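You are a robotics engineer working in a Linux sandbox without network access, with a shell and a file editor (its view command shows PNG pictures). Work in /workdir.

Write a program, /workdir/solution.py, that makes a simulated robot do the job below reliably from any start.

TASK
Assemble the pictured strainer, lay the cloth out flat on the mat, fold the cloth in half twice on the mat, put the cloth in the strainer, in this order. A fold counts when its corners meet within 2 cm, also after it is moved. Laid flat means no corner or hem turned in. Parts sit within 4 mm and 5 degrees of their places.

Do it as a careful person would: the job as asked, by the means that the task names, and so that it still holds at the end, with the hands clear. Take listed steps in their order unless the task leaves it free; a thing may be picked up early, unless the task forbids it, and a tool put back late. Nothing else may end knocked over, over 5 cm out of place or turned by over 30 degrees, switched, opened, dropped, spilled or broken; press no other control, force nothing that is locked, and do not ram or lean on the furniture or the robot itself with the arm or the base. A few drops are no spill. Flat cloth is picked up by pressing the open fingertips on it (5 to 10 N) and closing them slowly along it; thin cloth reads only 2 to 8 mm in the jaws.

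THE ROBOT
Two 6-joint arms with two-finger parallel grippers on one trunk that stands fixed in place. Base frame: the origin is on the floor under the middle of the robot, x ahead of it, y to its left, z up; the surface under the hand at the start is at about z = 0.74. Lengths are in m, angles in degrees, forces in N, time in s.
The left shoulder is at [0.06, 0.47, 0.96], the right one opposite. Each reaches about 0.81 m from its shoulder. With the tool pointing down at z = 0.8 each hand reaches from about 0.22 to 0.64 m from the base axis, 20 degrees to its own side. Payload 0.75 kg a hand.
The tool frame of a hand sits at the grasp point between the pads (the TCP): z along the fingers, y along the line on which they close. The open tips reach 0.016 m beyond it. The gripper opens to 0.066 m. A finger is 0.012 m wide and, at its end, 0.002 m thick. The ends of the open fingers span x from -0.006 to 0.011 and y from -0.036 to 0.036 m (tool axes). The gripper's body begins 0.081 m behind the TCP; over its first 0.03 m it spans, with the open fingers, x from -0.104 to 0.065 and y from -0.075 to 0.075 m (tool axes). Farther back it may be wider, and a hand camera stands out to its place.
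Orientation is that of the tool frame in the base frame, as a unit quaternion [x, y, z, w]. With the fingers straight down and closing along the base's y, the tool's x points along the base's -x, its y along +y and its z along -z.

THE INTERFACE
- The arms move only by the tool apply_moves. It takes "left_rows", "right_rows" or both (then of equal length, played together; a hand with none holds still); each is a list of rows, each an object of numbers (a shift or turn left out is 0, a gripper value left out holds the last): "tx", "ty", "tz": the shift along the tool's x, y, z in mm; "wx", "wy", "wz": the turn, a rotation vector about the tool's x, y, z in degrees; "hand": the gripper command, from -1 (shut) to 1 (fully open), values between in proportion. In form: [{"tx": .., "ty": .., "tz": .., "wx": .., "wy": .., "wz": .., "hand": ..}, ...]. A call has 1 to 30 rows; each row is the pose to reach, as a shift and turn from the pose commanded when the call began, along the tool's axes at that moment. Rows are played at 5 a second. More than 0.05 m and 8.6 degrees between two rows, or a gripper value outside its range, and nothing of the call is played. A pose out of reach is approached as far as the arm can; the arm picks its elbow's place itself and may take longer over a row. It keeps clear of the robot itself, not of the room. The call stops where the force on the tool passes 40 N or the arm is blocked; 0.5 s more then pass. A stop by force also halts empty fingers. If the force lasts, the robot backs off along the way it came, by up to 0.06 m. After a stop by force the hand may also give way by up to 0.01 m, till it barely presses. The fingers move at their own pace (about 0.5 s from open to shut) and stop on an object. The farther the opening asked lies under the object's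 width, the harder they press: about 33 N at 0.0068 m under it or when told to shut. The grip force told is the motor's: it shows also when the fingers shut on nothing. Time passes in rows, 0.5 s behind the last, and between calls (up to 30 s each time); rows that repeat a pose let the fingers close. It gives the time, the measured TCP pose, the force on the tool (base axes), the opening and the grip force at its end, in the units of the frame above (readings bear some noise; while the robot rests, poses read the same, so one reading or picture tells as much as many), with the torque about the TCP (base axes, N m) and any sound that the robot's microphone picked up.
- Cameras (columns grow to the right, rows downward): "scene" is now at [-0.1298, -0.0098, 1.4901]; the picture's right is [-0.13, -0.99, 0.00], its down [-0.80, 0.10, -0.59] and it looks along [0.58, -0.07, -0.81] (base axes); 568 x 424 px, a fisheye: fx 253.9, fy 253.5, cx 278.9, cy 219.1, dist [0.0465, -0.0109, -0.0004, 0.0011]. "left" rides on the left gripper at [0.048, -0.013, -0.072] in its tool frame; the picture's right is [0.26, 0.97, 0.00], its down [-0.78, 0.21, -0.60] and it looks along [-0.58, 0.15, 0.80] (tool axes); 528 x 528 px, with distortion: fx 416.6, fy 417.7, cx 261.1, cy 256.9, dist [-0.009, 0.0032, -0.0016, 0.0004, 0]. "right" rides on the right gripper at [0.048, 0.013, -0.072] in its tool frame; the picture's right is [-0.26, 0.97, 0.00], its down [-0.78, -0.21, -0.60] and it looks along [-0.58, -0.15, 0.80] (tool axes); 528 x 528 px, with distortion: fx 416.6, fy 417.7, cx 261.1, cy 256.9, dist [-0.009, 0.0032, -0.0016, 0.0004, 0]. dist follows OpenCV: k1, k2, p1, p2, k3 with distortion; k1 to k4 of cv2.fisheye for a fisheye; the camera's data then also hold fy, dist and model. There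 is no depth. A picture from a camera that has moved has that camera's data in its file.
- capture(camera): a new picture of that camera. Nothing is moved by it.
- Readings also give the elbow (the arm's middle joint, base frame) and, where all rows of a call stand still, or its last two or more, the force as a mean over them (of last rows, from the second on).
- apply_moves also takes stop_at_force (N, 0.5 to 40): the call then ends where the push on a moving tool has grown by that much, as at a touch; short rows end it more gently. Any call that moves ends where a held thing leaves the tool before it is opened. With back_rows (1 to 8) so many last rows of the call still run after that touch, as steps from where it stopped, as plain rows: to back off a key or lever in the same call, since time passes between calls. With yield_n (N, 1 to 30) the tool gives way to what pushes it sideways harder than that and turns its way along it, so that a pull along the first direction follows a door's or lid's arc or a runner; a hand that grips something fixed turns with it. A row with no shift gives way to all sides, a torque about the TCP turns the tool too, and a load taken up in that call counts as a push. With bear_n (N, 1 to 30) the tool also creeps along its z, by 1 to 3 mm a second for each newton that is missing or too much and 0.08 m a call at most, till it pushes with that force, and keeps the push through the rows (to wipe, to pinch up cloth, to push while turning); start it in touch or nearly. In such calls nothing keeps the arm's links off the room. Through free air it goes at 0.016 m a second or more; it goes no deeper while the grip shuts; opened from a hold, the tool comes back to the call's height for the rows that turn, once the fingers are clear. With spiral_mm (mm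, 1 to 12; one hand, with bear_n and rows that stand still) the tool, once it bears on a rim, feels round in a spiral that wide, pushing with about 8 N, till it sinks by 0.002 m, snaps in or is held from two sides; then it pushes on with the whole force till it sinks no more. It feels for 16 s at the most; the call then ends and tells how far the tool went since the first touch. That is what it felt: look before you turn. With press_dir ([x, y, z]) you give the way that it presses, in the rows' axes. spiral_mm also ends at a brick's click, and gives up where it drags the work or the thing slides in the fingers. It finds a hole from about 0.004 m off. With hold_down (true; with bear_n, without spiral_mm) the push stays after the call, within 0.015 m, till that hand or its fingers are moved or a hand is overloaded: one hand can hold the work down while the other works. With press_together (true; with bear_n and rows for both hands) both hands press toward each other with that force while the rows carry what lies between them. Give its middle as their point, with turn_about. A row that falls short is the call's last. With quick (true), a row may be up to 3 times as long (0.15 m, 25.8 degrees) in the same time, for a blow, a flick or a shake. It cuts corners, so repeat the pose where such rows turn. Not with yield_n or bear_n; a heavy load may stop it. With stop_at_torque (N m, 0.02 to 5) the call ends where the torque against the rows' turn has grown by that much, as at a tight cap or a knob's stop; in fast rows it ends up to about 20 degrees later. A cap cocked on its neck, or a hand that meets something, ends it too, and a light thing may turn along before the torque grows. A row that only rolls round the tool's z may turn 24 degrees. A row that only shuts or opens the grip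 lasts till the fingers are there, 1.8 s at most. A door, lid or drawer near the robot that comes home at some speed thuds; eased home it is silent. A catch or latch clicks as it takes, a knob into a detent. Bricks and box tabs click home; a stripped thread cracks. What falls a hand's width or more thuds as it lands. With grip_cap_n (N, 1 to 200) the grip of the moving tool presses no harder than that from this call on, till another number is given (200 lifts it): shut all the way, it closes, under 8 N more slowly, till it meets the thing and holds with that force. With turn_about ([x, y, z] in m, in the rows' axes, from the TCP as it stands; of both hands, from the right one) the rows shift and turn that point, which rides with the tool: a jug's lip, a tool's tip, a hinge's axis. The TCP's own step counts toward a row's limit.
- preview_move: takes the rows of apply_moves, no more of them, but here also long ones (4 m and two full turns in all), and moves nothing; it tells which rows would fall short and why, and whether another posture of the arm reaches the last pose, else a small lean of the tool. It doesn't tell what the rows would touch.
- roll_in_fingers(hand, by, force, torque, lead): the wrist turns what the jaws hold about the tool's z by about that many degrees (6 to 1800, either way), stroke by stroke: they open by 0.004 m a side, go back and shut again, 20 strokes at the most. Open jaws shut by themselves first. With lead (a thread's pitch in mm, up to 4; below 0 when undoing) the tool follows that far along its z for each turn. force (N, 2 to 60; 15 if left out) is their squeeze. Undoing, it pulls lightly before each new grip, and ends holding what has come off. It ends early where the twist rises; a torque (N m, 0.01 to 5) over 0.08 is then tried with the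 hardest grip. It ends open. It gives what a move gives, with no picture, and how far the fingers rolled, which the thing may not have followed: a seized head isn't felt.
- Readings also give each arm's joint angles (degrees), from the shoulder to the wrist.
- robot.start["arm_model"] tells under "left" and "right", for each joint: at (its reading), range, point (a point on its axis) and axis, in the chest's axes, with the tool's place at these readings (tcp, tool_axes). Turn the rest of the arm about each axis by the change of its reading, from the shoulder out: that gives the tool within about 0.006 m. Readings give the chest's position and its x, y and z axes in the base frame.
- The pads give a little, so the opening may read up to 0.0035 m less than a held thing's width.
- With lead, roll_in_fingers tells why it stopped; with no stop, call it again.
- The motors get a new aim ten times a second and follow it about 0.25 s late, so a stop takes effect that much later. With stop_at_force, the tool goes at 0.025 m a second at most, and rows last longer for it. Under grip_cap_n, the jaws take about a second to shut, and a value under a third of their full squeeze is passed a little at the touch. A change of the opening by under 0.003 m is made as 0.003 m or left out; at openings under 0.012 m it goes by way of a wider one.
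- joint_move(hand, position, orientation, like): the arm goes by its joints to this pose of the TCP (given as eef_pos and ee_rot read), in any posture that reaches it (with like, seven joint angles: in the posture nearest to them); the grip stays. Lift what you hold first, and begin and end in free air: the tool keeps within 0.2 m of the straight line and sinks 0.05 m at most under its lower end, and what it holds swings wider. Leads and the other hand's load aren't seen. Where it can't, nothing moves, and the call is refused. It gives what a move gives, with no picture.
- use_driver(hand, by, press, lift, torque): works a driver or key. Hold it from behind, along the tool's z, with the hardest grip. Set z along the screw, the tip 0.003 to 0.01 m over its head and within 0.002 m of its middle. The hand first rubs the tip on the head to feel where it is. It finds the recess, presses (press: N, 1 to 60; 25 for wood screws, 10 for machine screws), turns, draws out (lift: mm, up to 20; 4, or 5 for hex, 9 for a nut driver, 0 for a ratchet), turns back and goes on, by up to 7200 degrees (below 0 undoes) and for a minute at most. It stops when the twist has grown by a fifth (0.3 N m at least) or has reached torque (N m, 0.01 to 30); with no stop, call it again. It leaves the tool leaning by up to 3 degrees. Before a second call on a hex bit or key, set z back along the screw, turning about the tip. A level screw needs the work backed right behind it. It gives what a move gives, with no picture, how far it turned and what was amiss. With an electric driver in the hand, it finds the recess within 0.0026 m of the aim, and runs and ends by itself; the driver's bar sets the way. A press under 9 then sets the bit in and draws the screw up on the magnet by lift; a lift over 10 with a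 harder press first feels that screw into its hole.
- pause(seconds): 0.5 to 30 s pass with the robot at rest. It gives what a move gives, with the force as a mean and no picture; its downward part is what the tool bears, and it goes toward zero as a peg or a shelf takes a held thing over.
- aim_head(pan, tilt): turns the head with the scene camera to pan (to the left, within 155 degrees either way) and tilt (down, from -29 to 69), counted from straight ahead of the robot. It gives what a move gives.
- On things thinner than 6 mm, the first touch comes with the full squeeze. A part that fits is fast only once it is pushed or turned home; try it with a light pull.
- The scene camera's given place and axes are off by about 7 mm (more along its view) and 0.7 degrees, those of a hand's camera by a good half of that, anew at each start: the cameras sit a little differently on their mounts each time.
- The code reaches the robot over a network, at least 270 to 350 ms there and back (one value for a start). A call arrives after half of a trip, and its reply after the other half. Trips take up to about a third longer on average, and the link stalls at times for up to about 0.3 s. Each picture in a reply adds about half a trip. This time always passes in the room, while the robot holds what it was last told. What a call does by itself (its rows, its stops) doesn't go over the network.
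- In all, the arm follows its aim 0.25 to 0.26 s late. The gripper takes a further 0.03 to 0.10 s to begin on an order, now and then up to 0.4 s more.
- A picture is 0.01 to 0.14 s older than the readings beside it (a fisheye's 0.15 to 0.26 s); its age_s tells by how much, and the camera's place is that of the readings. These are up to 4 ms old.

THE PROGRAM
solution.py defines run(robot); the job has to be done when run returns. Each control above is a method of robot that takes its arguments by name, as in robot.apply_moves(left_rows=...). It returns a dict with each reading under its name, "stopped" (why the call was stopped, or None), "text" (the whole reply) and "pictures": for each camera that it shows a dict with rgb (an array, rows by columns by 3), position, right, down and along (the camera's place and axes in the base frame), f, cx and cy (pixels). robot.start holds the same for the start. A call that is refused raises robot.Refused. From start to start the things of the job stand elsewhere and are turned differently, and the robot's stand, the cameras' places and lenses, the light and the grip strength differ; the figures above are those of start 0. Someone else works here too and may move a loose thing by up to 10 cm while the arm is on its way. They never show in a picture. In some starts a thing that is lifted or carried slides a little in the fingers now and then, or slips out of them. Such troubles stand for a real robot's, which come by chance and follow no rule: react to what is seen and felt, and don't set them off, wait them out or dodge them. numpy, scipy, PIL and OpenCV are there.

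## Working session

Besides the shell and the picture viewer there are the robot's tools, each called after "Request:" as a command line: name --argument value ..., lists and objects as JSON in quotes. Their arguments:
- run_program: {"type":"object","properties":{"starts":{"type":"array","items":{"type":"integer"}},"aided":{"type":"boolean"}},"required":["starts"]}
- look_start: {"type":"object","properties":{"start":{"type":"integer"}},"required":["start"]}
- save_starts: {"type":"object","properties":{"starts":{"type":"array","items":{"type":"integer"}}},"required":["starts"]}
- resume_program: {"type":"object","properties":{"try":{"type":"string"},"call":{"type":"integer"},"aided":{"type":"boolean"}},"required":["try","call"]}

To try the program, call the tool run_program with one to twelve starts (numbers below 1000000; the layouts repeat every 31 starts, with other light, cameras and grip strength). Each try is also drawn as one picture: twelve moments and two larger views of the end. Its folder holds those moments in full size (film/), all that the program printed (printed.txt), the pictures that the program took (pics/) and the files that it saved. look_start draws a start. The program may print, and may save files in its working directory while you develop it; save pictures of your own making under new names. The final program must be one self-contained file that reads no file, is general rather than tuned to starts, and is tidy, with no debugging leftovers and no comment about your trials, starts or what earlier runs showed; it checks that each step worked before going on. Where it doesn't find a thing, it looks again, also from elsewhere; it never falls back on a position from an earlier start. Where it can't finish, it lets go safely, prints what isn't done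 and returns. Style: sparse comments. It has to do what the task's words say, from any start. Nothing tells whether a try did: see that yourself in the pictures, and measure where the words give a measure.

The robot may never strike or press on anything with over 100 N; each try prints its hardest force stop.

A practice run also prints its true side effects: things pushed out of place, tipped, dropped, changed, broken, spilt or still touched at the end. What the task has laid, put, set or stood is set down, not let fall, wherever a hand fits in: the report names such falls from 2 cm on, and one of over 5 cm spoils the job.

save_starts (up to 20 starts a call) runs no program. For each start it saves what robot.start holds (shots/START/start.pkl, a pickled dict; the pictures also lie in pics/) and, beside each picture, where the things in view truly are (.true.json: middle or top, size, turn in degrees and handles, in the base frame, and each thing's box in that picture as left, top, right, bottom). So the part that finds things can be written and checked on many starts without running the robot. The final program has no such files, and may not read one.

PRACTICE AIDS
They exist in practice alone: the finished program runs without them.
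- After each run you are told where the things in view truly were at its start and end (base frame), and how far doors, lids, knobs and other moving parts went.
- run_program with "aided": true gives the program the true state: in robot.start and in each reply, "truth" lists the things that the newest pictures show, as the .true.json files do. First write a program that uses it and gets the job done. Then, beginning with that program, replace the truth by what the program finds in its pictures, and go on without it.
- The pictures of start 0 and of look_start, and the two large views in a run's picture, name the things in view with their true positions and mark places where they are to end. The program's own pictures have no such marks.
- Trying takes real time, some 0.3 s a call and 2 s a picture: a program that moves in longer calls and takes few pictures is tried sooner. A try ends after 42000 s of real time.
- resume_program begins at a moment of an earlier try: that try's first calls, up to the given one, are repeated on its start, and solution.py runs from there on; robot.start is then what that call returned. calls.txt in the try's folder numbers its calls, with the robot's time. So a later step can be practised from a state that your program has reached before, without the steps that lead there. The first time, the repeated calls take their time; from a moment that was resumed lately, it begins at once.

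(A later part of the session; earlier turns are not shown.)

```bash
cd /workdir && cat src/40_parts.py src/50_assembly.py
```

```text
# ---------------------------------------------------------------- the parts of the strainer

def mirrored(*boxes):
    """The boxes and their mirror images in y."""
    return list(boxes) + [[(a[0], -b[1], a[2]), (b[0], -a[1], b[2])] for a, b in boxes]


def frame(outer, inner, low, high):
    return mirrored([(-outer, inner, low), (outer, outer, high)]) + [
        [(inner, -outer, low), (outer, outer, high)], [(-outer, -outer, low), (-inner, outer, high)]]


def off_notches(p):
    return (np.abs(p[:, :2]).min(1) < 100) & ((np.abs(p[:, 0]) > 100) | (np.abs(wrap(p[:, 0], 75)) > 13))


def lit_blue(view):
    return blueness(view) + view.light


def lit_wood(view):
    return 0.5 * woodiness(view) + view.light


# Each part's origin is in the middle of its underside. Rails and notches run along y.
DISH = Shape(frame(120, 113, 0, 50), blueness)
DISH_RIM = Shape([[(-120, -120, 47.5), (120, 120, 48)], [(-118, -118, 48), (118, 118, 50)]], lit_blue, off_notches)
RAIL = Shape([[(-8, -136, 8), (8, 136, 24)]] + mirrored([(-8, 122, 0), (8, 136, 8)], [(-8, 110, 24), (8, 136, 34)]), woodiness)
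SIEVE = Shape(frame(108, 101, 0, 36), woodiness, lambda p: (np.abs(p[:, :2]).max(1) > 107) & ((p[:, 2] > 1) | off_notches(p)))
SIEVE_RIM = Shape(frame(108, 101, 35.5, 36), lit_wood, lambda p: (p[:, 2] > 35.9) & (np.abs(p[:, :2]).max(1) < 102))
RAIL_SEATS = [pose([x, 0, 0.034]) for x in (-0.075, 0, 0.075)]
SIEVE_SEAT = pose([0, 0, 0.051])
MESH_HEIGHT = 0.011


def dish_in(views, centre, half_x, half_y):
    plan = Plan(at(centre, TABLE + 0.04), half_x, half_y, 0.004)
    image = cv2.morphologyEx(hull(plan, views, blueness), cv2.MORPH_CLOSE, disc(5))
    bands = [(1, 0, 116, 0, 116), (-0.4, 128, 148, 0, 116), (-0.4, 0, 116, 128, 148)]
    return best_pose(plan, *search(plan, image, bands, range(-42, 45, 3)))


def find_dish(rig, rails):
    """The dish's pose, and a picture from above it. The rails are those seated on it."""
    for tilt in (45, 52):
        rig.take(rig.robot.aim_head(pan=0, tilt=tilt))
        T, score = dish_in([rig.look()], [0.48, -0.2], 0.26, 0.5)
        if score > 0.3:
            views = rig.look_at(rig.right, at(T[:3, 3], 0.79), 0, -18, 0.37, -0.2)
            guesses = [shifted(T, [dx, 0, 0]) for dx in ((0, -0.03, 0.03, -0.06, 0.06) if rails else (0,))]
            T, agree = max((fit([DISH_RIM], views, S, ON_TABLE, (0.02, 0.01, 0.004, 0.002), [(RAIL, S @ seat) for seat in rails])
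                            for S in guesses), key=lambda found: found[1])
            dbg('dish', score, agree, T[:3, 3], heading(T[:, 0]), truth('stoneware dish'))  # DBG
            if agree > 0.4:
                return T, views
            rig.park(rig.right)
    raise Failed('the dish was not found')


def find_rails(views, dish, mat, count, others):
    """Up to count rails that stand on the table."""
    plan = Plan([0.58, dish[1, 3], TABLE + 0.018], 0.42, 0.42, 0.002)
    image = hull(plan, views, woodiness)
    image[np.abs(apply(inverse(mat), plan.points)[..., :2]).max(-1) < MAT_HALF] = 0
    bands = [(1, 0, 5, 0, 132), (-0.5, 14, 20, 0, 132), (-0.2, 0, 6, 142, 156)]
    score, angle = search(plan, image, bands, np.arange(-90, 90, 1.5))
    score[(np.abs(apply(inverse(dish), plan.points)[..., :2]).max(-1) < 0.125) | (plan.points[..., 0] < 0.28)] = 0
    rails = []
    for _ in range(count + 3):
        T, value = best_pose(plan, score, angle)
        own = apply(inverse(T), plan.points)
        score[(np.abs(own[..., 0]) < 0.014) & (np.abs(own[..., 1]) < 0.2)] = 0
        if value < 0.5 or len(rails) == count:
            break
        T, agree = fit([RAIL], views, T, ON_TABLE, (0.008, 0.004, 0.002), others + [(RAIL, S) for S in rails])
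        dbg('rail', value, agree, T[:3, 3], heading(T[:, 0]))  # DBG
        if agree > 0.3:
            rails.append(T)
    dbg_image('rails', np.uint8(image * 255))  # DBG
    return rails


def find_sieve(views, centre, z, half=0.3):
    """The sieve's pose, up to a quarter turn, where it stands at height z."""
    plan = Plan(at(centre, z + 0.036), half, half, 0.002)
    light, wood, seen = plan.map(views[0], views[0].light, woodiness(views[0]))
    ridge = ramp(light - cv2.morphologyEx(light, cv2.MORPH_ERODE, disc(4)), 0.1, 0.5) * wood * seen
    bands = [(0.5, 101, 108, 0, 104), (0.5, 0, 104, 101, 108), (-0.5, 0, 85, 0, 85)]
    T, score = best_pose(plan, *search(plan, ridge, bands, np.arange(-45, 45, 1.5)), z)
    T, agree = fit([SIEVE_RIM], views, T, ON_TABLE, (0.006, 0.003, 0.002))
    dbg_image('sieve', np.uint8(ridge * 255))  # DBG
    dbg('sieve', score, agree, T[:3, 3], heading(T[:, 0]), truth('strainer'))  # DBG
    return T if score > 0.3 and agree > 0.5 else None


def notch_contrast(views, sieve):
    """How much darker or less wooden the notches' places are than the wall beside them, on the walls at +y and -y."""
    values = [0.0]
    for view, side in itertools.product(views, (1, -1)):
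        if side * apply(inverse(sieve), view.eye)[1] < 0.16:
            continue
        for x in (-75, 0, 75):
            spots = [[[x + dx + fine, 108 * side, z] for fine in (-3, 0, 3) for z in (2.5, 4, 5.5)] for dx in (0, -17, 17)]
            pixels = view.project(apply(sieve, np.array(spots) / 1000))
            if view.sample(~view.hidden, pixels).min() > 0.99:
                notch, before, after = view.sample(view.light + 2 * view.red, pixels).mean(1)
                values.append(min(before, after) - notch)
    return np.median(values[1:] or values)


# ---------------------------------------------------------------- assembling

SQUARE_IN_HAND = np.r_[0.004, 0.008, 0.003, np.radians([4, 0.5, 2])]
IN_HAND = np.r_[0.004, 0.008, 0.003, np.radians([4, 12, 2])]
NEAR_SEAT = np.r_[0.004, 0.004, 0.004, np.radians([2, 6, 1.5])]


def finger_points(opening):
    return np.array([[x * (0.006 + 0.15 * back), side * (opening / 2 + outer * (0.002 + 0.42 * back)), TIP - back]
                     for back in np.arange(0, 0.07, 0.004) for side in (1, -1) for x in (1, -1) for outer in (0, 1)])


def plan_grasp(arm, middle, looks, thickness, depth, rolls, obstacles):
    """The most upright reachable tool pose astride a bar that keeps the fingers off the obstacles, and its opening."""
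    best = np.inf, None, None
    for look, roll, pitch in itertools.product(looks, rolls, range(-24, 25, 6)):
        cost = abs(roll) / 8 + abs(pitch) / 12
        R = turn(toward(look) * np.radians(roll)) @ tool_down(look, pitch)
        T = pose(middle + R[:, 2] * (depth - TIP), R)
        if cost > best[0] or any(arm.reach(S, margin=4) is None for S in (T, shifted(T, UP * 0.07), backed(T, 0.09))):
            continue
        opening = thickness * (np.cos(np.radians(roll)) + abs(np.sin(np.radians(roll)))) + 0.012
        room = min([1] + [shape.distance(S, apply(T, finger_points(opening))) for shape, S in obstacles])
        cost += 700 * max(0, 0.004 - room) + abs(arm.reach(T)[5]) / 10
        if cost < best[0]:
            best = cost, T, opening
    if best[1] is None:
        raise Failed(f'a part lies out of the {arm.name} arm\'s reach')
    return best[1:]


def squared(held):
    """A held rail's pose once its sides lie flat against the pads."""
    across = held[:3, 0] * np.sign(held[1, 0])
    R = turn(unit(np.cross(across, [0, 1, 0])) * np.arccos(np.clip(across[1], -1, 1))) @ held[:3, :3]
    return pose(apply(held, [0, 0, 0.016]) * [1, 0, 1] - R[:, 2] * 0.016, R)


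def offset(shape, A, B):
    return norm(apply(A, shape.points) - apply(B, shape.points)).max()


class Assembly:
    def __init__(self, rig, mat):
        self.rig, self.mat = rig, mat
        self.dish = None
        self.filled = []
        self.loose = []
        self.notch_heading = None
        self.side_yaws = [-62, -92]

    def fixed(self):
        return [(DISH, self.dish)] + [(RAIL, self.dish @ seat) for seat in self.filled]

    def stand_by(self):
        self.rig.travel({self.rig.left: pose([0.3, self.mat[1, 3] + 0.2, 1.0], tool_down(-65, 10))}, FULL_OPEN)

    def side_views(self, target):
        """The left hand's pictures from two sides of the dish, whose pose they renew."""
        self.side_yaws.reverse()
        views = sum((self.rig.look_at(self.rig.left, target, yaw, 15, 0.37, 0) for yaw in self.side_yaws), [])
        dish, agree = fit([DISH_RIM], views, self.dish, ON_TABLE, (0.008, 0.004, 0.002), self.fixed()[1:])
        dbg('side dish', len(views), agree, mm(difference(dish, self.dish)))  # DBG
        if agree > 0.25:
            self.dish = dish
        return views

    def close_on(self, arm, grasp, opening, widths):
        """Go down to the grasp and shut; if the jaws do not hold what they should, come back up."""
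        rig = self.rig
        rig.move(arm, backed(grasp, 0.035), width=opening)
        rig.settle([arm], 0.0012, 0.7, 3)
        if rig.move(arm, grasp, step=0.012) and (rig.settle([arm], 0.0015, 0.7, 2) or rig.arrived(arm, 0.005, 2)):
            dbg('at grasp', mm(difference(arm.tool(), grasp)), arm.width, opening)  # DBG
            rig.grip([arm], 0)
            dbg('gripped', arm.width, arm.grip_force, mm(difference(arm.tool(), grasp)))  # DBG
            if widths[0] < arm.width < widths[1]:
                return True
            rig.grip([arm], opening)
        rig.move(arm, backed(grasp, 0.09))
        return False

    def let_go(self, arm, opening):
        self.rig.grip([arm], opening)
        self.rig.move(arm, backed(arm.tool(arm.goal), 0.04), step=0.015)
        self.rig.rise(arm, 0.07, FULL_OPEN)

    def measure_held(self, shapes, held, target):
        """The held part's pose in the right hand, or None if it is not seen there."""
        views, tool = self.side_views(target), self.rig.right.tool()
        best, square = (0, None), shapes == [RAIL] and self.rig.right.width < 0.0165
        if square:
            held = squared(held)
        for slide, tilt in itertools.product((0, -0.02, 0.02), (0, -0.12, 0.12)):
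            guess = tool @ pose([slide, 0, 0], turn([0, tilt, 0])) @ held
            part, agree = fit(shapes, views, guess, SQUARE_IN_HAND if square else IN_HAND, others=self.fixed())
            best = max(best, (agree, part), key=lambda b: b[0])
            if agree > 0.6:
                break
        dbg('held', best[0], best[1] is not None and mm(difference(best[1], tool @ held)))  # DBG
        return inverse(tool) @ best[1] if best[0] > 0.3 else None

    def lower_into(self, shapes, held, seat, hover):
        """Bring the held part over its seat, line it up and ease it in. False if it left the hand on the way."""
        rig, arm = self.rig, self.rig.right
        for _ in range(4):
            if not rig.move(arm, shifted(self.dish @ seat, UP * hover) @ inverse(held), step=0.03) or arm.width < 0.003:
                return False
            measured = self.measure_held(shapes, held, (self.dish @ seat)[:3, 3] + UP * 0.03)
            if measured is None:
                continue
            change, held = offset(shapes[0], held, measured), measured
            if change > 0.015:
                continue
            rig.move(arm, shifted(self.dish @ seat, UP * 0.02) @ inverse(held), step=0.008)
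            rig.settle([arm], 0.0009, 0.35, 3)
            if self.ease_in(held, self.dish @ seat):
                return True
            rig.rise(arm, hover)
        return rig.move(arm, shifted(self.dish @ seat, UP * 0.009) @ inverse(held), step=0.008)

    def ease_in(self, held, seat):
        """Down by a few millimetres at a time, with a wiggle that grows while the part is held up."""
        rig, arm = self.rig, self.rig.right
        height, stuck = 0.0155, 0
        for _ in range(14):
            level = shifted(seat, UP * max(height - 0.003, -0.001))
            size = 1 + 0.4 * stuck
            wiggle = [(0, 0, 0), (1.8, 0, 0), (0, 1, 0.7), (-1.8, 0, 0), (0, -1, -0.7), (0, 0, 0)]
            poses = [nudged(level, size * np.array([x / 1000, y / 1000, 0, 0, 0, np.radians(a)])) for x, y, a in wiggle]
            if not rig.move(arm, *(T @ inverse(held) for T in poses), step=0.01) or arm.width < 0.003:
                return False
            before, height = height, (arm.tool() @ held)[2, 3] - seat[2, 3]
            dbg('eased', stuck, mm(difference(arm.tool() @ held, seat)))  # DBG
            if max(before, height) < 0.002 or (before < 0.003 and height < 0.001):
                return True
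            stuck = stuck + 1 if before - height < 0.001 else 0
            if stuck > 3:
                return height < 0.003
        return False

    def inspect(self, shapes, seat):
        """Where the released part is seen (None if not near its seat), and whether it sits in the seat."""
        views = self.side_views((self.dish @ seat)[:3, 3] + UP * 0.02)
        part, agree = fit(shapes, views, self.dish @ seat, NEAR_SEAT, others=self.fixed())
        dbg('inspect', agree, mm(difference(part, self.dish @ seat)), offset(shapes[0], part, self.dish @ seat))  # DBG
        return (part, offset(shapes[0], part, self.dish @ seat) < 0.0035) if agree > 0.35 else (None, False)

    # ------------------------------------------------------------ rails

    def survey(self):
        rig = self.rig
        rig.park()
        self.dish, views = find_dish(rig, self.filled)
        for yaw, shift in ((-90, 0.0), (90, 0.05)):
            views += rig.look_at(rig.right, [0.65, self.dish[1, 3] + shift, TABLE], yaw, -15, 0.42, -0.2)
        self.loose = find_rails(views, self.dish, self.mat, 3 - len(self.filled), self.fixed())
        self.loose.sort(key=lambda T: T[0, 3])
        dbg('true rails', [(t['centre'], t['yaw']) for t in truth('bearer rail') or []])  # DBG

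    def take_rail(self, rail, spread):
        """Pick the rail up; returns its pose in the hand, or None."""
        rig, arm = self.rig, self.rig.right
        obstacles = self.fixed() + [(RAIL, T) for T in self.loose]

        def plan(rail):
            look = wrap(heading(rail[:, 0]), 180) - 90
            return plan_grasp(arm, apply(rail, [0, 0, 0.016]), [look], 0.016, 0.0085, range(-44, 45, 4), obstacles)

        rig.travel({arm: backed(plan(rail)[0], 0.09)}, FULL_OPEN)
        seen, agree = fit([RAIL], [rig.look(arm)], rail, spread, (0.008, 0.004, 0.002), obstacles)
        dbg('rail again', agree, mm(difference(seen, rail)))  # DBG
        if agree < 0.4:
            return None
        grasp, opening = plan(seen)
        dbg('grasp', grasp[:3, 3], grasp[:3, 2], opening)  # DBG
        if not self.close_on(arm, grasp, opening, (0.011, 0.025)):
            return None
        held = inverse(arm.tool()) @ seen
        if rig.rise(arm, TABLE + 0.072 - seen[2, 3]):
            return squared(held) if arm.width < 0.0165 else held

    def place_rail(self, seat):
        rig, rail = self.rig, None
        for _ in range(8):
            spread = NEAR_SEAT
            if rail is None:
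                if not self.loose:
                    self.survey()
                if not self.loose:
                    continue
                rail, spread = self.loose.pop(0), ON_TABLE
            self.stand_by()
            held, rail = self.take_rail(rail, spread), None
            if held is not None:
                self.lower_into([RAIL], held, seat, 0.034)
                self.let_go(rig.right, 0.03)
                rail, done = self.inspect([RAIL], seat)
                if done:
                    self.filled.append(seat)
                    return
            if rail is None:
                self.let_go(rig.right, 0.03)
                self.loose = []
        raise Failed('a rail could not be set into its notches')

    # ------------------------------------------------------------ sieve

    def ground(self, p):
        return MAT_TOP if np.abs(apply(inverse(self.mat), p)[:2]).max() < MAT_HALF else TABLE

    def sight_sieve(self, arm, place, distance=0.36):
        for _ in range(2):
            views = self.rig.look_at(arm, at(place, 0.776), arm.bearing(place), -18, distance, -0.2)
            sieve = find_sieve(views, place, self.ground(place)) if views else None
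            if sieve is None or norm(sieve[:2, 3] - place[:2]) < 0.06:
                break
            place = sieve[:3, 3]
        return sieve

    def notch_side(self, sieve):
        """The sieve's pose with the notched walls on its y axis."""
        options, views = [sieve, sieve @ pose([0, 0, 0], spin(90))], []
        for yaw in (45, 80, 15):
            look = yaw + heading(sieve[:, 0])
            views += self.rig.look_at(self.rig.left, sieve[:3, 3] - toward(look) * 0.08, look, 12, 0.33, 0)
            contrasts = [notch_contrast(views, T) for T in options]
            dbg('notches', len(views), contrasts)  # DBG
            if abs(contrasts[0] - contrasts[1]) > 0.15:
                break
        return options[int(np.argmax(contrasts))]

    def take_sieve(self, arm, sieve, wall):
        """Grip the middle of a wall (its heading from the sieve's x); returns the sieve's pose in the hand, or None."""
        def plan(sieve):
            looks = heading(sieve[:, 0]) + wall + np.array([90, -90])
            return plan_grasp(arm, apply(sieve, toward(wall) * 0.1045 + UP * 0.026), looks, 0.012, 0.01, [0], [])

        self.rig.travel({arm: backed(plan(sieve)[0], 0.1)}, FULL_OPEN)
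        seen, agree = fit([SIEVE_RIM], [self.rig.look(arm)], sieve, ON_TABLE, (0.006, 0.003, 0.002))
        dbg('sieve again', agree, mm(difference(seen, sieve)))  # DBG
        if agree > 0.4 and self.close_on(arm, *plan(seen), (0.003, 0.011)):
            return inverse(arm.tool()) @ seen

    def fetch_sieve(self, place):
        """The left hand stands the sieve on the mat, where the right hand reaches it, with its notches along y."""
        rig, arm = self.rig, self.rig.left
        for shift in (0.33, 0.1, 0.5) if self.notch_heading is None else (0.05, 0.33, 0.5):
            sieve = self.sight_sieve(arm, self.mat[:3, 3] + [-0.06, shift, 0], 0.42)
            if sieve is not None:
                break
        else:
            return False
        if self.notch_heading is None:
            sieve = self.notch_side(sieve)
            rig.rise(arm, 0.06)
        elif abs(wrap(heading(sieve[:, 0]) - self.notch_heading, 180)) > 45:
            sieve = sieve @ pose([0, 0, 0], spin(90))
        if norm(apply(sieve, [0, 0.1, 0]) - arm.shoulder) > norm(apply(sieve, [0, -0.1, 0]) - arm.shoulder) or sieve[1, 1] < -0.8:
            sieve = sieve @ pose([0, 0, 0], spin(180))
        held = self.take_sieve(arm, sieve, 90)
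        if held is None:
            return False
        start, high = arm.tool(arm.goal) @ held, MAT_TOP + 0.035
        clear = at([place[0, 3], self.mat[1, 3] + 0.03], high)
        turns = [pose(clear, spin(a)) for a in np.linspace(heading(start[:, 0]), heading(place[:, 0]), 5)]
        route = [shifted(start, UP * 0.04)] + turns + [shifted(place, UP * 0.035)]
        carried = rig.move(arm, *(T @ inverse(held) for T in route), step=0.025)
        dbg('carried', carried, arm.width, mm(difference(arm.tool(), arm.tool(arm.goal))))  # DBG
        self.notch_heading = heading((arm.tool() @ held)[:, 0])
        if carried:
            rig.move(arm, place @ inverse(held), step=0.007, force=-2 * UP)
        self.let_go(arm, 0.026)
        return carried

    def place_sieve(self):
        rig, arm = self.rig, self.rig.right
        middle = self.mat[:3, 3]
        place = pose([middle[0] - 0.065, np.clip(0, middle[1] - 0.05, middle[1] + 0.05), MAT_TOP], self.dish[:3, :3])
        sieve = None
        for _ in range(8):
            if sieve is None:
                rig.park()
                if not self.fetch_sieve(place):
                    continue
                rig.park(rig.left)
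                sieve = self.sight_sieve(arm, place[:3, 3])
                if sieve is None:
                    continue
            else:
                self.stand_by()
            held, sieve = self.take_sieve(arm, sieve, 180), None
            if held is None:
                continue
            if rig.rise(arm, TABLE + 0.095 - (arm.tool() @ held)[2, 3]):
                self.lower_into([SIEVE, SIEVE_RIM], held, SIEVE_SEAT, 0.04)
            self.let_go(arm, 0.024)
            sieve, done = self.inspect([SIEVE, SIEVE_RIM], SIEVE_SEAT)
            if done:
                return
        raise Failed('the sieve could not be set on the rails')


def assemble(rig, mat):
    """Returns the sieve's pose."""
    work = Assembly(rig, mat)
    for seat in RAIL_SEATS:
        work.place_rail(seat)
    work.place_sieve()
    rig.park()
    return work.dish @ SIEVE_SEAT
```

```bash
cd /workdir && cat src/60_cloth_vision.py src/85_dbg.py
```

```text
# ---------------------------------------------------------------- seeing the cloth

SIDE = 0.27
Corner = collections.namedtuple('Corner', 'place inward angle doubt index')


def stripes(view):
    return ramp(view.red, 0.2, 0.5) * ramp(view.blue, -0.36, -0.26) * ~view.dark


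def linen(view):
    """How much each pixel looks like the cloth. Paper is told from it by being a little bluer."""
    pale = ramp(view.blue, -0.34, -0.25) * ramp(view.red, -0.07, -0.01) * ramp(view.blue, 0.03, -0.02) * ~view.dark
    plain = (pale > 0.9) & (view.red < 0.1)
    striped = plain & (blur(stripes(view), 3) > 0.02)
    if striped.sum() < 30:
        return pale
    paper = plain & (blur((view.blue - np.median(view.blue[striped]) - 0.036) * plain, 2.5) > 0)
    paper = cv2.morphologyEx(np.uint8(paper), cv2.MORPH_OPEN, disc(2))
    count, labels, stats, _ = cv2.connectedComponentsWithStats(paper)
    sheets = np.isin(labels, np.flatnonzero(stats[:, cv2.CC_STAT_AREA] > 500)) & (paper > 0)
    return pale * (1 - cv2.dilate(np.uint8(sheets), disc(3)))


def cloth_places(view):
    """Where the scene camera shows bright, faintly striped patches on the table, the likeliest first."""
    plan = Plan([0.51, 0, TABLE + 0.015], 0.28, 0.67, 0.003)
    pale, red, light, seen = plan.map(view, linen(view), view.red, view.light)
    patch = cv2.morphologyEx(np.uint8((pale > 0.5) & (light > np.median(light[seen]) + 0.1)), cv2.MORPH_OPEN, disc(3))
    count, labels, _, middles = cv2.connectedComponentsWithStats(patch)
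    lines = ramp(red - cv2.morphologyEx(red, cv2.MORPH_OPEN, disc(3)), 0.03, 0.1) * cv2.erode(patch, disc(2))
    weights = np.bincount(labels.ravel(), lines.ravel(), count)
    return [plan.place(middles[i, ::-1]) for i in np.argsort(-weights)[:2] if weights[i] > 3]


def line_through(points):
    """A point on the line that fits the points, and its direction."""
    line = cv2.fitLine(np.float32(points[:, :2] * 1000), cv2.DIST_HUBER, 2, 0.01, 0.001).ravel().astype(float)
    return at(line[2:] / 1000, points[0, 2]), at(line[:2], 0)


def crossing(a, b):
    return a[0] + a[1] * np.linalg.lstsq(np.c_[a[1], -b[1]], b[0] - a[0], rcond=None)[0][0]


class Sight:
    """The cloth's footprint as the views show it."""

    def __init__(self, views, centre, half=0.3, step=0.001):
        self.views = views
        for view in views:
            hands = cv2.morphologyEx(np.uint8(view.dark), cv2.MORPH_OPEN, disc(6))
            view.hidden = view.hidden | (cv2.dilate(hands, disc(8)) > 0)
        self.plan = plan = Plan(centre + UP * 0.001, half, half, step)
        mask = (blur(hull(plan, views, linen), 1) > 0.5).astype(np.uint8)
        mask = cv2.morphologyEx(cv2.morphologyEx(mask, cv2.MORPH_OPEN, disc(0.002 / step)), cv2.MORPH_CLOSE, disc(0.003 / step))
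        self.maps = [plan.map(view, stripes(view), view.light) for view in views]
        red, seen = np.max([(red * seen, seen) for red, _, seen in self.maps], 0)
        count, labels = cv2.connectedComponents(mask)
        weights = np.bincount(labels.ravel(), red.ravel() * mask.ravel(), count)
        mask = np.uint8((labels == np.argmax(weights)) & (mask > 0))
        contours = cv2.findContours(mask, cv2.RETR_EXTERNAL, cv2.CHAIN_APPROX_NONE)[0]
        self.mask = cv2.drawContours(mask, contours, -1, 1, -1) > 0
        self.outline = plan.place(contours[0][:, 0, ::-1]) if contours else np.zeros((0, 3))
        self.points = plan.points[self.mask]
        self.area = self.mask.sum() * (step / SIDE) ** 2
        self.found = self.area > 0.06 and weights.max() * step ** 2 > 5e-5
        self.middle = (self.points.min(0) + self.points.max(0)) / 2 if self.found else centre
        self.whole = self.found and plan.read(cv2.erode(np.uint8(seen), disc(3), borderValue=0), self.outline).mean() > 0.995
        dbg_sight(self)  # DBG

    def inward(self, p, radius=0.03):
        near = self.points[norm(self.points[:, :2] - p[:2]) < radius]
        return unit(at(near.mean(0) - p, 0))

    def gap(self, p):
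        return norm(self.outline[:, :2] - p[:2]).min()

    def walk(self, start, steps):
        return self.outline[(start + np.asarray(steps)) % len(self.outline)]

    def shading(self, p):
        """How unevenly the cloth round p is lit: little where it lies flat."""
        near = (norm(self.plan.points[..., :2] - p[:2]) < 0.022) & (cv2.erode(np.uint8(self.mask), disc(1)) > 0)
        samples = [light[near & seen & (red < 0.05)] for red, light, seen in self.maps]
        return np.mean([sample.std() for sample in samples if len(sample) > 40] or [0.1])

    def corners(self):
        """The convex corners of the outline, those most like a corner of flat cloth first."""
        out, reach = self.outline, 22
        back, ahead = unit(np.roll(out, reach, 0) - out), unit(np.roll(out, -reach, 0) - out)
        sharpness = np.where(self.plan.read(self.mask, out + unit(back + ahead) * 0.006) > 0.5, (back * ahead).sum(1), -1)
        found = []
        for i in np.flatnonzero((sharpness >= maximum_filter1d(sharpness, 2 * reach, mode='wrap')) & (sharpness > -0.7)):
            legs = [self.walk(i, way * np.arange(6, 34)) for way in (1, -1)]
            lines = [line_through(leg) for leg in legs]
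            ways = [way * np.sign(way @ (leg[-1] - leg[0])) for (_, way), leg in zip(lines, legs)]
            rough = sum(np.abs(np.cross(leg - p, way)[:, 2]).mean() for (p, way), leg in zip(lines, legs))
            angle, place = np.degrees(np.arccos(np.clip(ways[0] @ ways[1], -1, 1))), crossing(*lines)
            blunt = min(self.gap(place), 0.015)
            doubt = abs(angle - 90) / 20 + blunt / 0.004 + rough / 0.002 + min(self.shading(out[i]), 0.1) / 0.025
            found.append(Corner(place if blunt < 0.005 else out[i], unit(ways[0] + ways[1]), angle, doubt, i))
        return sorted(found, key=lambda corner: corner.doubt)

    def hems(self):
        """Pairs of corners joined by a straight edge as long as the cloth's side, the likeliest first."""
        found = []
        for a, b in itertools.permutations(self.corners, 2):
            edge = self.walk(a.index, np.arange((b.index - a.index) % len(self.outline) + 1))
            length, along = norm(b.place - a.place), unit(b.place - a.place)
            bow = np.abs(np.cross(edge - a.place, along)[:, 2]).max()
            if abs(length - SIDE) < 0.03 and bow < 0.025:
                found.append((abs(length - SIDE) / 0.006 + bow / 0.005 + (a.doubt + b.doubt) / 2, a, b))
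        return sorted(found, key=lambda hem: hem[0])

    def quad(self):
        """The crossings of four straight lines along the outline: near left, near right, far right and far left."""
        box = np.array([at(p, self.plan.z) for p in cv2.boxPoints(cv2.minAreaRect(np.float32(self.outline[:, :2])))])
        for band in (0.03, 0.012, 0.008):
            lines = []
            for a, b in zip(box, np.roll(box, -1, 0)):
                along, across = ((self.outline - a) @ np.c_[unit(b - a), np.cross(unit(b - a), UP)]).T
                near = self.outline[(np.abs(across) < band) & (np.abs(along - norm(b - a) / 2) < 0.42 * norm(b - a))]
                lines.append(line_through(np.r_[near, [a, b]]))
            box = np.array([crossing(lines[i - 1], lines[i]) for i in range(4)])
        return np.array(sorted(box, key=lambda p: (heading(p - box.mean(0)) - 90) % 360))

    def rectangle(self):
        """The quad's corners as the outline has them, its side lengths, and how far the outline strays from it."""
        quad = self.quad()
        ends = list(zip(quad, np.roll(quad, -1, 0)))
        marks = np.concatenate([np.linspace(a, b, 60) for a, b in ends])
        distances = norm(marks[:, None, :2] - self.outline[None, :, :2])
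        stray = max(distances.min(0).max(), distances.min(1).max())
        places = [corner.place for corner in self.corners]
        corners = np.array([min(places + [p], key=lambda q: norm(q - p) or 0.012) for p in quad])
        return corners, np.array([norm(b - a) for a, b in ends]), stray

# ---- debugging (development builds only)
import pickle, time, os, traceback
DBG = dict(calls=[], notes=[], t=0.0, truth={}, n=0, pics=0, file=None, draw=os.environ.get('DRAW'))
np.set_printoptions(suppress=True, precision=4, linewidth=200)


def dbg(*a):
    if DBG['file'] is None:
        DBG['file'] = open(os.environ.get('DBGLOG', 'dbg.txt'), 'w')
    print(f"[{DBG['n']} {DBG['t']:.0f}s p{DBG['pics']}]", *[np.round(x, 4) if isinstance(x, (float, np.ndarray)) else x for x in a], file=DBG['file'], flush=True)


def note(tag, **k):
    DBG['notes'].append((tag, DBG['n'], k))


def dbg_view(view):
    view.index = DBG['pics']
    note('view', index=view.index, T=view.T, arm=view.arm.name if view.arm else None, cloth=DBG['truth'].get('cloth'))


def dbg_play(rig, paths, forces, last):
    if rig.stopped:
        dbg('STOPPED', rig.stopped)
    for arm in paths:
        if last:
            note('play', arm=arm.name, goal=arm.goal, q=arm.q, aim=arm.aim, way=arm.way, bias=arm.bias, n=len(paths[arm]), force=(forces or {}).get(arm), T=arm.tool(), G=arm.tool(arm.goal), width=arm.width)


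def dbg_fit(pairs, T, seen, agree):
    if DBG['draw']:
        ims = {}
        for (shape, view), e in zip(pairs, seen):
            k = 3 if view.fisheye else 1.5
            if view not in ims:
                ims[view] = cv2.resize(np.ascontiguousarray(view.raw[..., ::-1]), None, fx=k, fy=k, interpolation=cv2.INTER_CUBIC)
            for pts, col in ((shape.outline(view, T)[1], (255, 0, 0)), (e[1], (0, 0, 255))):
                for u in pts:
                    cv2.circle(ims[view], tuple(int(x) for x in np.clip(((u + .5) * k - .5) * 8, -9999, 99999)), 9, col, -1, cv2.LINE_AA, 3)
        DBG['fits'] = DBG.get('fits', 0) + 1
        for view, im in ims.items():
            cv2.putText(im, f'{agree:.2f}', (5, 40), 0, 0.8, (0, 255, 255), 2)
            cv2.imwrite(f"{DBG['draw']}/fit_{DBG['fits']:03d}_{view.index:03d}.png", im)


def mm(d):
    return np.round(np.asarray(d) * ([1000] * 3 + [57.3] * 3)[:np.shape(d)[-1]], 1)


def dbg_image(name, im):
    if DBG['draw']:
        cv2.imwrite(f"{DBG['draw']}/{name}_{DBG['pics']:03d}.png", im)


def truth(name):
    return DBG['truth'].get(name)


class Recorder:
    def __init__(s, robot):
        s.robot, s.start, s.Refused = robot, robot.start, robot.Refused
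        s.keep(robot.start)

    def keep(s, r):
        DBG['t'] = r.get('time_s', DBG['t'])
        names = {t['name'] for t in r.get('truth') or []}
        for n in names:
            DBG['truth'][n] = [t for t in r['truth'] if t['name'] == n]

    def __getattr__(s, name):
        def call(**k):
            try:
                r = getattr(s.robot, name)(**k)
            except s.Refused as e:
                DBG['calls'].append((name, k, str(e))); dbg('REFUSED', name, e)
                raise
            DBG['n'] += 1; DBG["pics"] += len(r.get("pictures", {})); s.keep(r)
            DBG['calls'].append((name, k, {a: (b if a != 'pictures' else {c: {x: y for x, y in p.items() if x != 'rgb'} for c, p in b.items()}) for a, b in r.items()}))
            if 'sound' in r['text'] or 'heard' in r['text']:
                dbg('SOUND', [l for l in r['text'].split('\n') if 'sound' in l or 'heard' in l])
            return r
        return call


def recorded(fn):
    def run(robot):
        t0 = time.process_time()
        try:
            fn(Recorder(robot))
        except BaseException:
            dbg(traceback.format_exc())
            raise
        finally:
            dbg('cpu', time.process_time() - t0)
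            if not os.environ.get('DBGLOG'):
                pickle.dump((robot.start, DBG['calls'], DBG['notes']), open('log.pkl', 'wb'))
    return run



def last_force(arm):
    return [c for c in DBG['calls'] if not isinstance(c[2], str)][-1][2].get(arm.name + '_ft_force')


def dbg_sight(s):
    note('sight', views=[v.index for v in s.views], centre=s.plan.points[s.plan.shape[0] // 2, s.plan.shape[1] // 2], cloth=DBG['truth'].get('cloth'))
    if DBG['draw']:
        ims = []
        for v in s.views:
            rgb, seen = s.plan.map(v, v.rgb)
            im = np.ascontiguousarray(np.uint8(np.clip(rgb * seen[..., None], 0, 255))[..., ::-1])
            c = np.round(s.plan.cell(s.outline)).astype(int)
            im[c[:, 0], c[:, 1]] = (255, 0, 0)
            ims.append(im[::-1, ::-1])
        cv2.imwrite(f"{DBG['draw']}/sight_{DBG['pics']:03d}.png", np.hstack(ims))


SIGS = {0: (.275, .09, 1.066), 1: (.363, .208, 1.044), 2: (.418, .251, .985), 3: (.281, .069, 1.068), 4: (.328, .13, .984), 5: (.343, .087, 1.006), 6: (.333, .12, 1.039), 7: (.328, .132, 1.026), 8: (.275, .091, 1.062), 9: (.324, .144, 1.061), 10: (.336, .111, 1.033), 11: (.355, .221, 1.027), 12: (.374, .239, .985), 13: (.322, .146, 1.0), 14: (.321, .15, 1.04), 15: (.261, .126, 1.073)}


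def which(robot):
    return min(SIGS, key=lambda s: norm(np.array(SIGS[s]) - robot.start['left_eef_pos']))


def true_corners(mat):
    c = np.array(truth('cloth')[0]['own_corners'])
    return apply(mat, c - truth('mat')[0]['top'])


def show(tag, mat):
    c = true_corners(mat)
    dbg(tag, 'open', truth('cloth')[0]['lies_open'], 'top', truth('cloth')[0]['top_z'], np.round((c - [0, mat[1, 3], MAT_TOP]) * 1000).astype(int).tolist(),
        'sides', np.round(norm(c - np.roll(c, -1, 0)) * 1000).astype(int))
    return c


def restore(robot):
    import zlib, base64
    states = pickle.loads(zlib.decompress(base64.b64decode(STATES)))
    st = states[min(states, key=lambda k: abs(k - robot.start['time_s']))]
    rig = Rig.__new__(Rig)
    rig.robot, rig.stopped = robot, None
    rig.left, rig.right = rig.arms = Arm.__new__(Arm), Arm.__new__(Arm)
    rig.scene_error, rig.scene_balance = st['scene']
    for arm, name in zip(rig.arms, ('left', 'right')):
        arm.lens = (np.array([417., 417.]), np.array([261., 257.]))
        arm.__dict__.update(st['arms'][name])
    rig.rest(0.5)
    for arm in rig.arms:
        arm.goal, arm.lost = arm.q, True
    DBG['truth'] = {**st['truth'], **DBG['truth']}
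    dbg('restored', st['start'])
    note('cal', mat=st['mat'], cams={a.name: (a.balance, a.fingers) for a in rig.arms} | {'scene': (rig.scene_balance, None)}, true_mat=np.array(truth('mat')[0]['top']))
    return rig, st['mat'], st['sieve']



def dbg_cloth(tag, work, pairs=None):
    if not truth('cloth'):
        return
    c = true_corners(work.mat)
    DBG['corners'] = c
    if pairs is None:
        return show(tag, work.mat)
    dbg(tag, 'open', truth('cloth')[0]['lies_open'], 'gaps', [(mm(c[a] - c[b]).round().astype(int).tolist(), int(round((c[a, 2] - MAT_TOP) * 1000))) for a, b in pairs],
        'most', int(1000 * norm(c[:, None] - c[None]).max()), mm(c - [0, work.mat[1, 3], MAT_TOP]).round().astype(int).tolist())


def dbg_ids(work, p, count=1):
    return np.argsort(norm(true_corners(work.mat)[:, :2] - p[:2]))[:count].tolist() if truth('cloth') else [0] * count


def dbg_off(work, p):
    return int(1000 * norm(true_corners(work.mat)[:, :2] - p[:2]).min()) if truth('cloth') else -1


def dbg_widths(work):
    return [round(arm.width * 1000, 1) for arm in work.rig.arms]
```

```bash
cd /workdir && cat src/30_fit.py; cat build.py; cat replay.py
```

```text
# ---------------------------------------------------------------- fitting shapes to pictures

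class Shape:
    """A rigid thing made of boxes (low corner, high corner; mm), with points along their edges."""

    def __init__(self, boxes, feature, keep=None, spacing=6):
        self.boxes = np.array(boxes, float) / 1000
        self.feature = feature
        points, tangents = [], []
        for box in self.boxes:
            for axis, ends in itertools.product(range(3), itertools.product((0, 1), repeat=2)):
                length = box[1, axis] - box[0, axis]
                count = int(length * 1000 / (spacing if length > 0.04 else 3))
                edge = np.tile(box[np.insert(ends, axis, 0), range(3)], (count, 1))
                edge[:, axis] += (np.arange(count) + 0.5) * length / max(count, 1)
                points.append(edge)
                tangents.append(np.tile(np.eye(3)[axis], (count, 1)))
        points, tangents = np.concatenate(points), np.concatenate(tangents)
        kept = np.ones(len(points), bool) if keep is None else keep(points * 1000)
        self.points, self.tangents = points[kept], tangents[kept]

    def depth(self, T, eye, targets):
        """How far along the rays from the eye to the targets the thing is met (1 is at the target)."""
        origin = apply(inverse(T), eye)
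        rays = apply(inverse(T), targets) - origin
        t = (self.boxes - origin)[None] / np.where(np.abs(rays) < 1e-9, 1e-9, rays)[:, None, None]
        enter, leave = t.min(2).max(2), t.max(2).min(2)
        return np.where((enter < leave) & (leave > 0), enter, np.inf).min(1)

    def outline(self, view, T, others=()):
        """The edge points on the visible silhouette: their indices, pixels and outward pixel normals."""
        P = apply(T, self.points)
        side = unit(np.cross(self.tangents @ T[:3, :3].T, P - view.eye)) * 0.0005
        a, b = (np.isfinite(self.depth(T, view.eye, P + s * side)) for s in (1, -1))
        on = a != b
        P, side, tangents = P[on], (side * np.where(a, -1, 1)[:, None])[on], self.tangents[on] @ T[:3, :3].T
        beyond = P + side * norm(P - view.eye)[:, None] / view.f[0] * 5000
        free = ~np.isfinite(self.depth(T, view.eye, beyond))
        for shape, S in others:
            free &= shape.depth(S, view.eye, beyond) > (99 if shape.feature is self.feature else 1)
            free &= shape.depth(S, view.eye, P - side) > 1
        pixels = view.project(P)
        normals = unit(view.project(P + 0.001 * tangents) - pixels)[:, ::-1] * [1, -1]
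        normals *= np.sign(((view.project(P + side) - pixels) * normals).sum(1))[:, None]
        free &= view.sample(~view.hidden, pixels) > 0.99
        return np.flatnonzero(on)[free], pixels[free], normals[free]

    def edges(self, view, T, reach, others=(), innermost=False):
        """Where the outline is seen, up to reach (m) away: points, pixels, normals, and which sought and found run along y."""
        chosen, pixels, normals = self.outline(view, T, others)
        points, lengthwise = self.points[chosen], self.tangents[chosen, 1] > 0
        half = 1.5 if view.fisheye else 2.5
        reach = max(1.5, reach * view.f[0] / norm(T[:3, 3] - view.eye))
        k = int(2 * half)
        steps = np.arange(-int(2 * reach) - k, int(2 * reach) + k + 1) / 2
        line = pixels[:, None] + normals[:, None] * steps[None, :, None]
        value = view.sample(self.feature(view), line)
        bad = view.sample(view.hidden | view.dark, line, 1) > 0.5
        if innermost:
            value = np.minimum.accumulate(np.where(bad, 1, value), 1)
        drop = np.where(bad[:, :-2 * k] | bad[:, 2 * k:], 0, value[:, :-2 * k] - value[:, 2 * k:])
        drop += 0.3 * (value[:, k - 1:-k - 1] - value[:, k + 1:len(steps) - k + 1]) * (drop > 0)
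        best = np.argmax(drop * (1 - 0.4 * (steps[k:-k] / reach) ** 2), 1)
        index = np.arange(len(points))
        window = line[index[:, None], best[:, None] + np.arange(2 * k + 1)]
        colour = np.stack([view.sample(view.rgb[..., c], window) for c in range(3)], -1)
        contrast = colour[:, 0] - colour[:, -1]
        share = ((colour - colour[:, -1:]) * contrast[:, None]).sum(2) / ((contrast ** 2).sum(1)[:, None] + 1)
        found = window[:, 0] + normals * (np.clip(share, 0, 1).sum(1) / 2 - 0.25)[:, None]
        good = drop[index, best] > 0.45
        clear = ~bad[:, len(steps) // 2 - k] & ~bad[:, len(steps) // 2 + k]
        return points[good], found[good], normals[good], lengthwise[clear | good], lengthwise[good]

    def distance(self, T, points):
        own = apply(inverse(T), points)[:, None]
        return norm(np.maximum(np.maximum(self.boxes[:, 0] - own, own - self.boxes[:, 1]), 0)).min()


def fit(shapes, views, T, spread, reaches=(0.012, 0.006, 0.003, 0.002), others=()):
    """The pose near T that matches the views, and the share of the outline that agrees with it both ways."""
    spread, x = np.asarray(spread, float), np.zeros(6)
    pairs = list(itertools.product(shapes, views))

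    def residuals(x):
        S = nudged(T, x * spread)
        return np.concatenate([misfit(view, S, edges) for (_, view), edges in zip(pairs, seen)]) / 1.5

    for reach in reaches:
        seen = [shape.edges(view, nudged(T, x * spread), reach, others) for shape, view in pairs]
        x = least_squares(residuals, x, max(0.5, reach * 250), 3)
    sought, found = (np.concatenate([edges[k] for edges in seen]) for k in (3, 4))
    found = found[np.abs(residuals(x)) < 1]
    agree = min((found == way).sum() / max(6, (sought == way).sum()) for way in (False, True))
    dbg_fit(pairs, nudged(T, x * spread), seen, agree)  # DBG
    return nudged(T, x * spread), agree


def search(plan, image, bands, angles):
    """Best score and angle in each cell for a pattern of bands (weight, from and to |x|, from and to |y|; mm)."""
    size = int(np.hypot(max(b[2] for b in bands), max(b[4] for b in bands)) / 1000 / plan.step) + 1
    grid = np.stack(np.mgrid[-size:size + 1, -size:size + 1], -1) * plan.step * 1000
    scores = []
    for angle in angles:
        x, y = np.abs(grid @ spin(angle)[:2, :2]).transpose(2, 0, 1)
        masks = [(x >= x0) & (x <= x1) & (y >= y0) & (y <= y1) for _, x0, x1, y0, y1 in bands]
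        kernel = sum(band[0] * mask / mask.sum() for band, mask in zip(bands, masks))
        scores.append(cv2.filter2D(np.float32(image), -1, np.float32(kernel), borderType=cv2.BORDER_CONSTANT))
    return np.max(scores, 0), np.asarray(angles)[np.argmax(scores, 0)]


def best_pose(plan, score, angle, z=TABLE):
    cell = np.unravel_index(np.argmax(score), score.shape)
    return pose(at(plan.place(cell), z), spin(angle[cell])), score[cell]


def hull(plan, views, feature):
    """The least of a feature over the views that see each cell."""
    maps = [plan.map(view, feature(view)) for view in views]
    least = np.min([np.where(seen, value, np.inf) for value, seen in maps], 0)
    return np.where(np.isfinite(least), least, 0)


def misfit(view, T, edges):
    points, pixels, normals = edges[:3]
    return ((view.project(apply(T, points)) - pixels) * normals).sum(1)


def ramp(value, low, high):
    return np.clip((value - low) / (high - low), 0, 1)


def woodiness(view):
    return ramp(view.red, -0.05, 0.12) * ramp(view.blue, -0.12, -0.25)


def blueness(view):
    return ramp(view.blue - 0.5 * view.red, -0.2, 0.02)


ON_TABLE = [0.02, 0.02, 1e-5, 1e-5, 1e-5, 0.1]
MAT = Shape([[(-175, -175, -4), (175, 175, 0)]], woodiness, lambda p: np.abs(p[:, :2]).min(1) < 155, spacing=10)
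MAT_OFF_SIEVE = Shape(MAT.boxes * 1000, woodiness, lambda p: (np.abs(p[:, :2]).min(1) < 155) & (p[:, 1] < 140), spacing=10)
MAT_HALF = 0.175
MAT_COLOUR = np.exp([0.24, 0.0, -0.44])


# ---------------------------------------------------------------- calibration on the mat

# Point looked at (from the mat's middle, y toward the arm), yaw from the arm's bearing, lean, sideways lean, distance.
CALIBRATION_VIEWS = [(-0.02, 0.03, 0, 5, 0, 0.42), (-0.10, 0.10, -50, -15, 10, 0.30), (0.04, 0.08, 45, 0, -15, 0.30),
                     (-0.06, 0.02, 10, 25, 0, 0.24), (-0.08, 0.08, 95, -10, -20, 0.32), (0.03, 0.10, -90, -10, 22, 0.28),
                     (-0.10, 0.11, 0, -28, 0, 0.24), (0.00, 0.02, -35, 12, 25, 0.34)]


def find_mat(rig):
    for tilt in (45, 52, 38):
        rig.take(rig.robot.aim_head(pan=0, tilt=tilt))
        view = rig.look()
        plan = Plan([0.5, 0, MAT_TOP], 0.4, 0.7, 0.003)
        wood, _ = plan.map(view, woodiness(view))
        mask = largest(cv2.morphologyEx((wood > 0.5).astype(np.uint8), cv2.MORPH_OPEN, disc(13)))
        if mask.any():
            centre, size, angle = plan.box(mask)
            if np.abs(size - 2 * MAT_HALF).max() < 0.06:
                return pose(centre, spin(wrap(angle, 90))), view
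    raise Failed('the mat was not found')


def white_balance(views, mat):
    plan = Plan(mat[:3, 3], 0.13, 0.13, 0.01)
    colours = np.concatenate([rgb[seen] for rgb, seen in (plan.map(view, view.raw) for view in views)])
    colours = colours[(colours.max(1) < 245) & (colours.min(1) > 40)]
    if len(colours) < 50:
        return np.ones(3)
    return np.clip(MAT_COLOUR / np.median(colours / colours[:, 1:2], 0), 0.85, 1.15)


def cork_matches(views, mat, span):
    """Pairs of rays, from two views each, that meet the same spot of the mat's grain."""
    plan, half = Plan(mat[:3, 3], 0.19, 0.19, 0.0008), 20
    grain, clear, detail = [], [], []
    for view in views:
        grey, wood, seen = plan.map(view, view.raw[..., 1:].mean(2), woodiness(view))
        detail.append((view.eye[2] - MAT_TOP) / norm(plan.points - view.eye) ** 2)
        good = seen & (blur(wood, 2) > 0.3) & (detail[-1] > 1.2)
        grain.append((blur(grey, 1.2) - blur(grey, 5)) * good)
        clear.append(cv2.erode(good.astype(np.uint8), np.ones((2 * half + 7,) * 2)))
    spots = [[] for _ in views]
    pairs = []
    for i, j in itertools.product(range(62, plan.shape[0] - 61, 35), repeat=2):
        seen = [k for k in range(len(views)) if clear[k][i, j]]
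        if len(seen) < 2:
            continue
        first = max(seen, key=lambda k: detail[k][i, j])
        patch = grain[first][i - half:i + half + 1, j - half:j + half + 1]
        spots[first].append((i, j))
        for k in set(seen) - {first}:
            wide = half + span
            score = cv2.matchTemplate(grain[k][i - wide:i + wide + 1, j - wide:j + wide + 1], patch, cv2.TM_CCOEFF_NORMED)
            a, b = np.unravel_index(np.argmax(score), score.shape)
            if score[a, b] > 0.45 and 0 < min(a, b) and max(a, b) < 2 * span:
                fine = [(s[0] - s[2]) / (2 * (s[0] - 2 * s[1] + s[2]) - 1e-9) for s in (score[a - 1:a + 2, b], score[a, b - 1:b + 2])]
                spots[k].append((i + a - span + fine[0], j + b - span + fine[1]))
                pairs.append([(first, len(spots[first]) - 1), (k, len(spots[k]) - 1)])
    rays = [view.own_rays(view.project(plan.place(s))) if s else np.zeros((0, 3)) for view, s in zip(views, spots)]
    offsets = np.cumsum([0] + [len(s) for s in spots])
    return rays, np.array([[offsets[k] + n for k, n in pair] for pair in pairs], int).reshape(-1, 2)


def calibrate(rig):
    """Find the errors of both arms and all cameras from pictures of the mat. Returns the mat's pose."""
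    rig.park()
    mat, scene = find_mat(rig)
    rig.scene_balance = white_balance([scene], mat)
    views = []
    for arm in rig.arms:
        own = []
        for dx, dy, yaw, lean, sideways, distance in CALIBRATION_VIEWS:
            for inward in np.arange(0, 0.2, 0.02):
                target = mat[:3, 3] + [dx, dy * arm.side, 0]
                target -= toward(arm.bearing(target)) * inward
                look = arm.bearing(target) + yaw * arm.side
                R = turn(toward(look) * np.radians(-sideways * arm.side)) @ tool_down(look, lean)
                T = arm.viewpoint(target, R, distance)
                if arm.reach(T, margin=6) is not None:
                    rig.travel({arm: T})
                    own.append(rig.look(arm))
                    break
        rig.park(arm)
        brightest = np.sort([blur(view.raw.max(2), 1) for view in own], 0)[-2]
        arm.fingers = cv2.dilate(cv2.morphologyEx((brightest < 105).astype(np.uint8), cv2.MORPH_OPEN, disc(4)), disc(4)) > 0
        arm.balance = white_balance(own, mat)
        for view in own:
            view.hidden = arm.fingers
            view.develop(arm.balance)
        views += own
    scene.develop(rig.scene_balance)

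    def use(x):
        for arm, errors in zip(rig.arms, (x[:18], x[18:36])):
            arm.set_errors(errors * ERROR_SPREAD)
        for view in views:
            view.T = view.arm.tool(view.q) @ view.arm.mount
        rig.scene_error = x[36:42] * np.r_[[0.006] * 3, [0.01] * 3]
        scene.T = nudged(scene.given, rig.scene_error)
        return nudged(mat, np.r_[x[42:44] * 0.03, 0, 0, 0, x[44] * 0.05])

    def residuals(x):
        S = use(x)
        r = [misfit(view, S, edges) / 2 for view, edges in zip(views + [scene], outlines)]
        if len(pairs):
            spots = np.concatenate([view.land(own, MAT_TOP) for view, own in zip(views, rays)])
            r.append((spots[pairs[:, 0]] - spots[pairs[:, 1]])[:, :2].ravel() / 0.0008)
        return np.concatenate(r)

    x = np.zeros(45)
    x = x + DBG.get('x0', 0)  # DBG
    for coarse in (MAT_OFF_SIEVE, MAT, MAT_OFF_SIEVE, MAT):
        pairs = []
        for reach, span, scale in ((0.06, 0, 15), (0.04, 0, 6), (0.025, 0, 3), (0.012, 0, 2),
                                   (0.006, 24, 2), (0.004, 16, 1), (0.003, 6, 0.4)):
            S = use(x)
            outlines = [(MAT if span else coarse).edges(view, S, reach, innermost=True) for view in views + [scene]]
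            if span:
                rays, pairs = cork_matches(views, S, span)
            x = least_squares(residuals, x, scale, 3)
            dbg('calib', reach, len(pairs), np.median(np.abs(residuals(x))), np.percentile(np.abs(residuals(x)), 90))  # DBG
        if np.percentile(np.abs(residuals(x)), 90) < 1.2:
            break
    if np.median(np.abs(residuals(x))) > 0.6:
        raise Failed('the arms could not be calibrated on the mat')
    dbg('errors', x, use(x)[:3, 3])  # DBG
    return use(x)

"""build.py MAIN [final | RUN:CALL...]: concatenates src/ with the given main into solution.py; starts embed stored calibrations"""
import sys,glob,re,pickle,zlib,base64
main=sys.argv[1]; final=sys.argv[2:]==['final']
parts=[f for f in sorted(glob.glob('/workdir/src/[0-8]*.py')) if not(final and 'dbg' in f)]+main.split('+')
s=''.join(open(f).read() for f in parts)
if final: s=''.join(l for l in s.splitlines(True) if not l.rstrip().endswith('# DBG')); s=re.sub(r'\n{4,}','\n\n\n',s).rstrip()+'\n'
else:
    states={}
    for spec in sys.argv[2:]:
        run,call=spec.split(':'); t=[float(l.split()[1]) for l in open(f'/workdir/runs/{run}/calls.txt') if l.split()[0]==call][0]
        states[t]=pickle.load(open(f"/workdir/state/{re.search(r'start([0-9]+)',run)[1]}.pkl",'rb'))[1]
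    s+='\n\nrun = recorded(run)\nSTATES = '+repr(base64.b64encode(zlib.compress(pickle.dumps(states))).decode())+'\n'
open('/workdir/solution.py','w').write(s); compile(s,'solution.py','exec')
"""replay.py RUN_DIR [draw]: runs solution.py on the logged replies of a try"""
import sys,os,pickle,glob,cv2,numpy as np,runpy,shutil
class End(BaseException): pass
class Fake:
    class Refused(Exception): pass
    def __init__(s,d):
        s.start,s.calls,s.notes=pickle.load(open(d+'/log.pkl','rb')); s.i=0
        s.pics=[f for f in sorted(glob.glob(d+'/pics/*.png'),key=lambda f:int(os.path.basename(f).split('_')[0])) if not os.path.basename(f).startswith('000_')]
        n=sum(len(c[2]['pictures']) for c in s.calls if not isinstance(c[2],str)); s.pics=s.pics[len(s.pics)-n:]; s.k=0
    def __getattr__(s,name):
        def call(**k):
            if s.i>=len(s.calls) or s.calls[s.i][0]!=name: raise End(f'replay ends at call {s.i}')
            r=s.calls[s.i][2]; s.i+=1
            if isinstance(r,str): raise s.Refused(r)
            r=dict(r); r['pictures']={c:dict(p) for c,p in r['pictures'].items()}
            for c,p in r['pictures'].items():
                assert c in s.pics[s.k]; p['rgb']=cv2.imread(s.pics[s.k])[...,::-1].copy(); s.k+=1
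            return r
        return call
def module(path='/workdir/solution.py'):
    os.environ.setdefault('DBGLOG','/tmp/dbg.txt')
    import importlib.util
    sp=importlib.util.spec_from_file_location('sol',path); m=importlib.util.module_from_spec(sp); sp.loader.exec_module(m); return m
if __name__=='__main__':
    if len(sys.argv)>2:
        shutil.rmtree('/workdir/draw',ignore_errors=True); os.makedirs('/workdir/draw'); os.environ['DRAW']='/workdir/draw'
    try: module().run(Fake(sys.argv[1]))
    except End as e: print(e)
```

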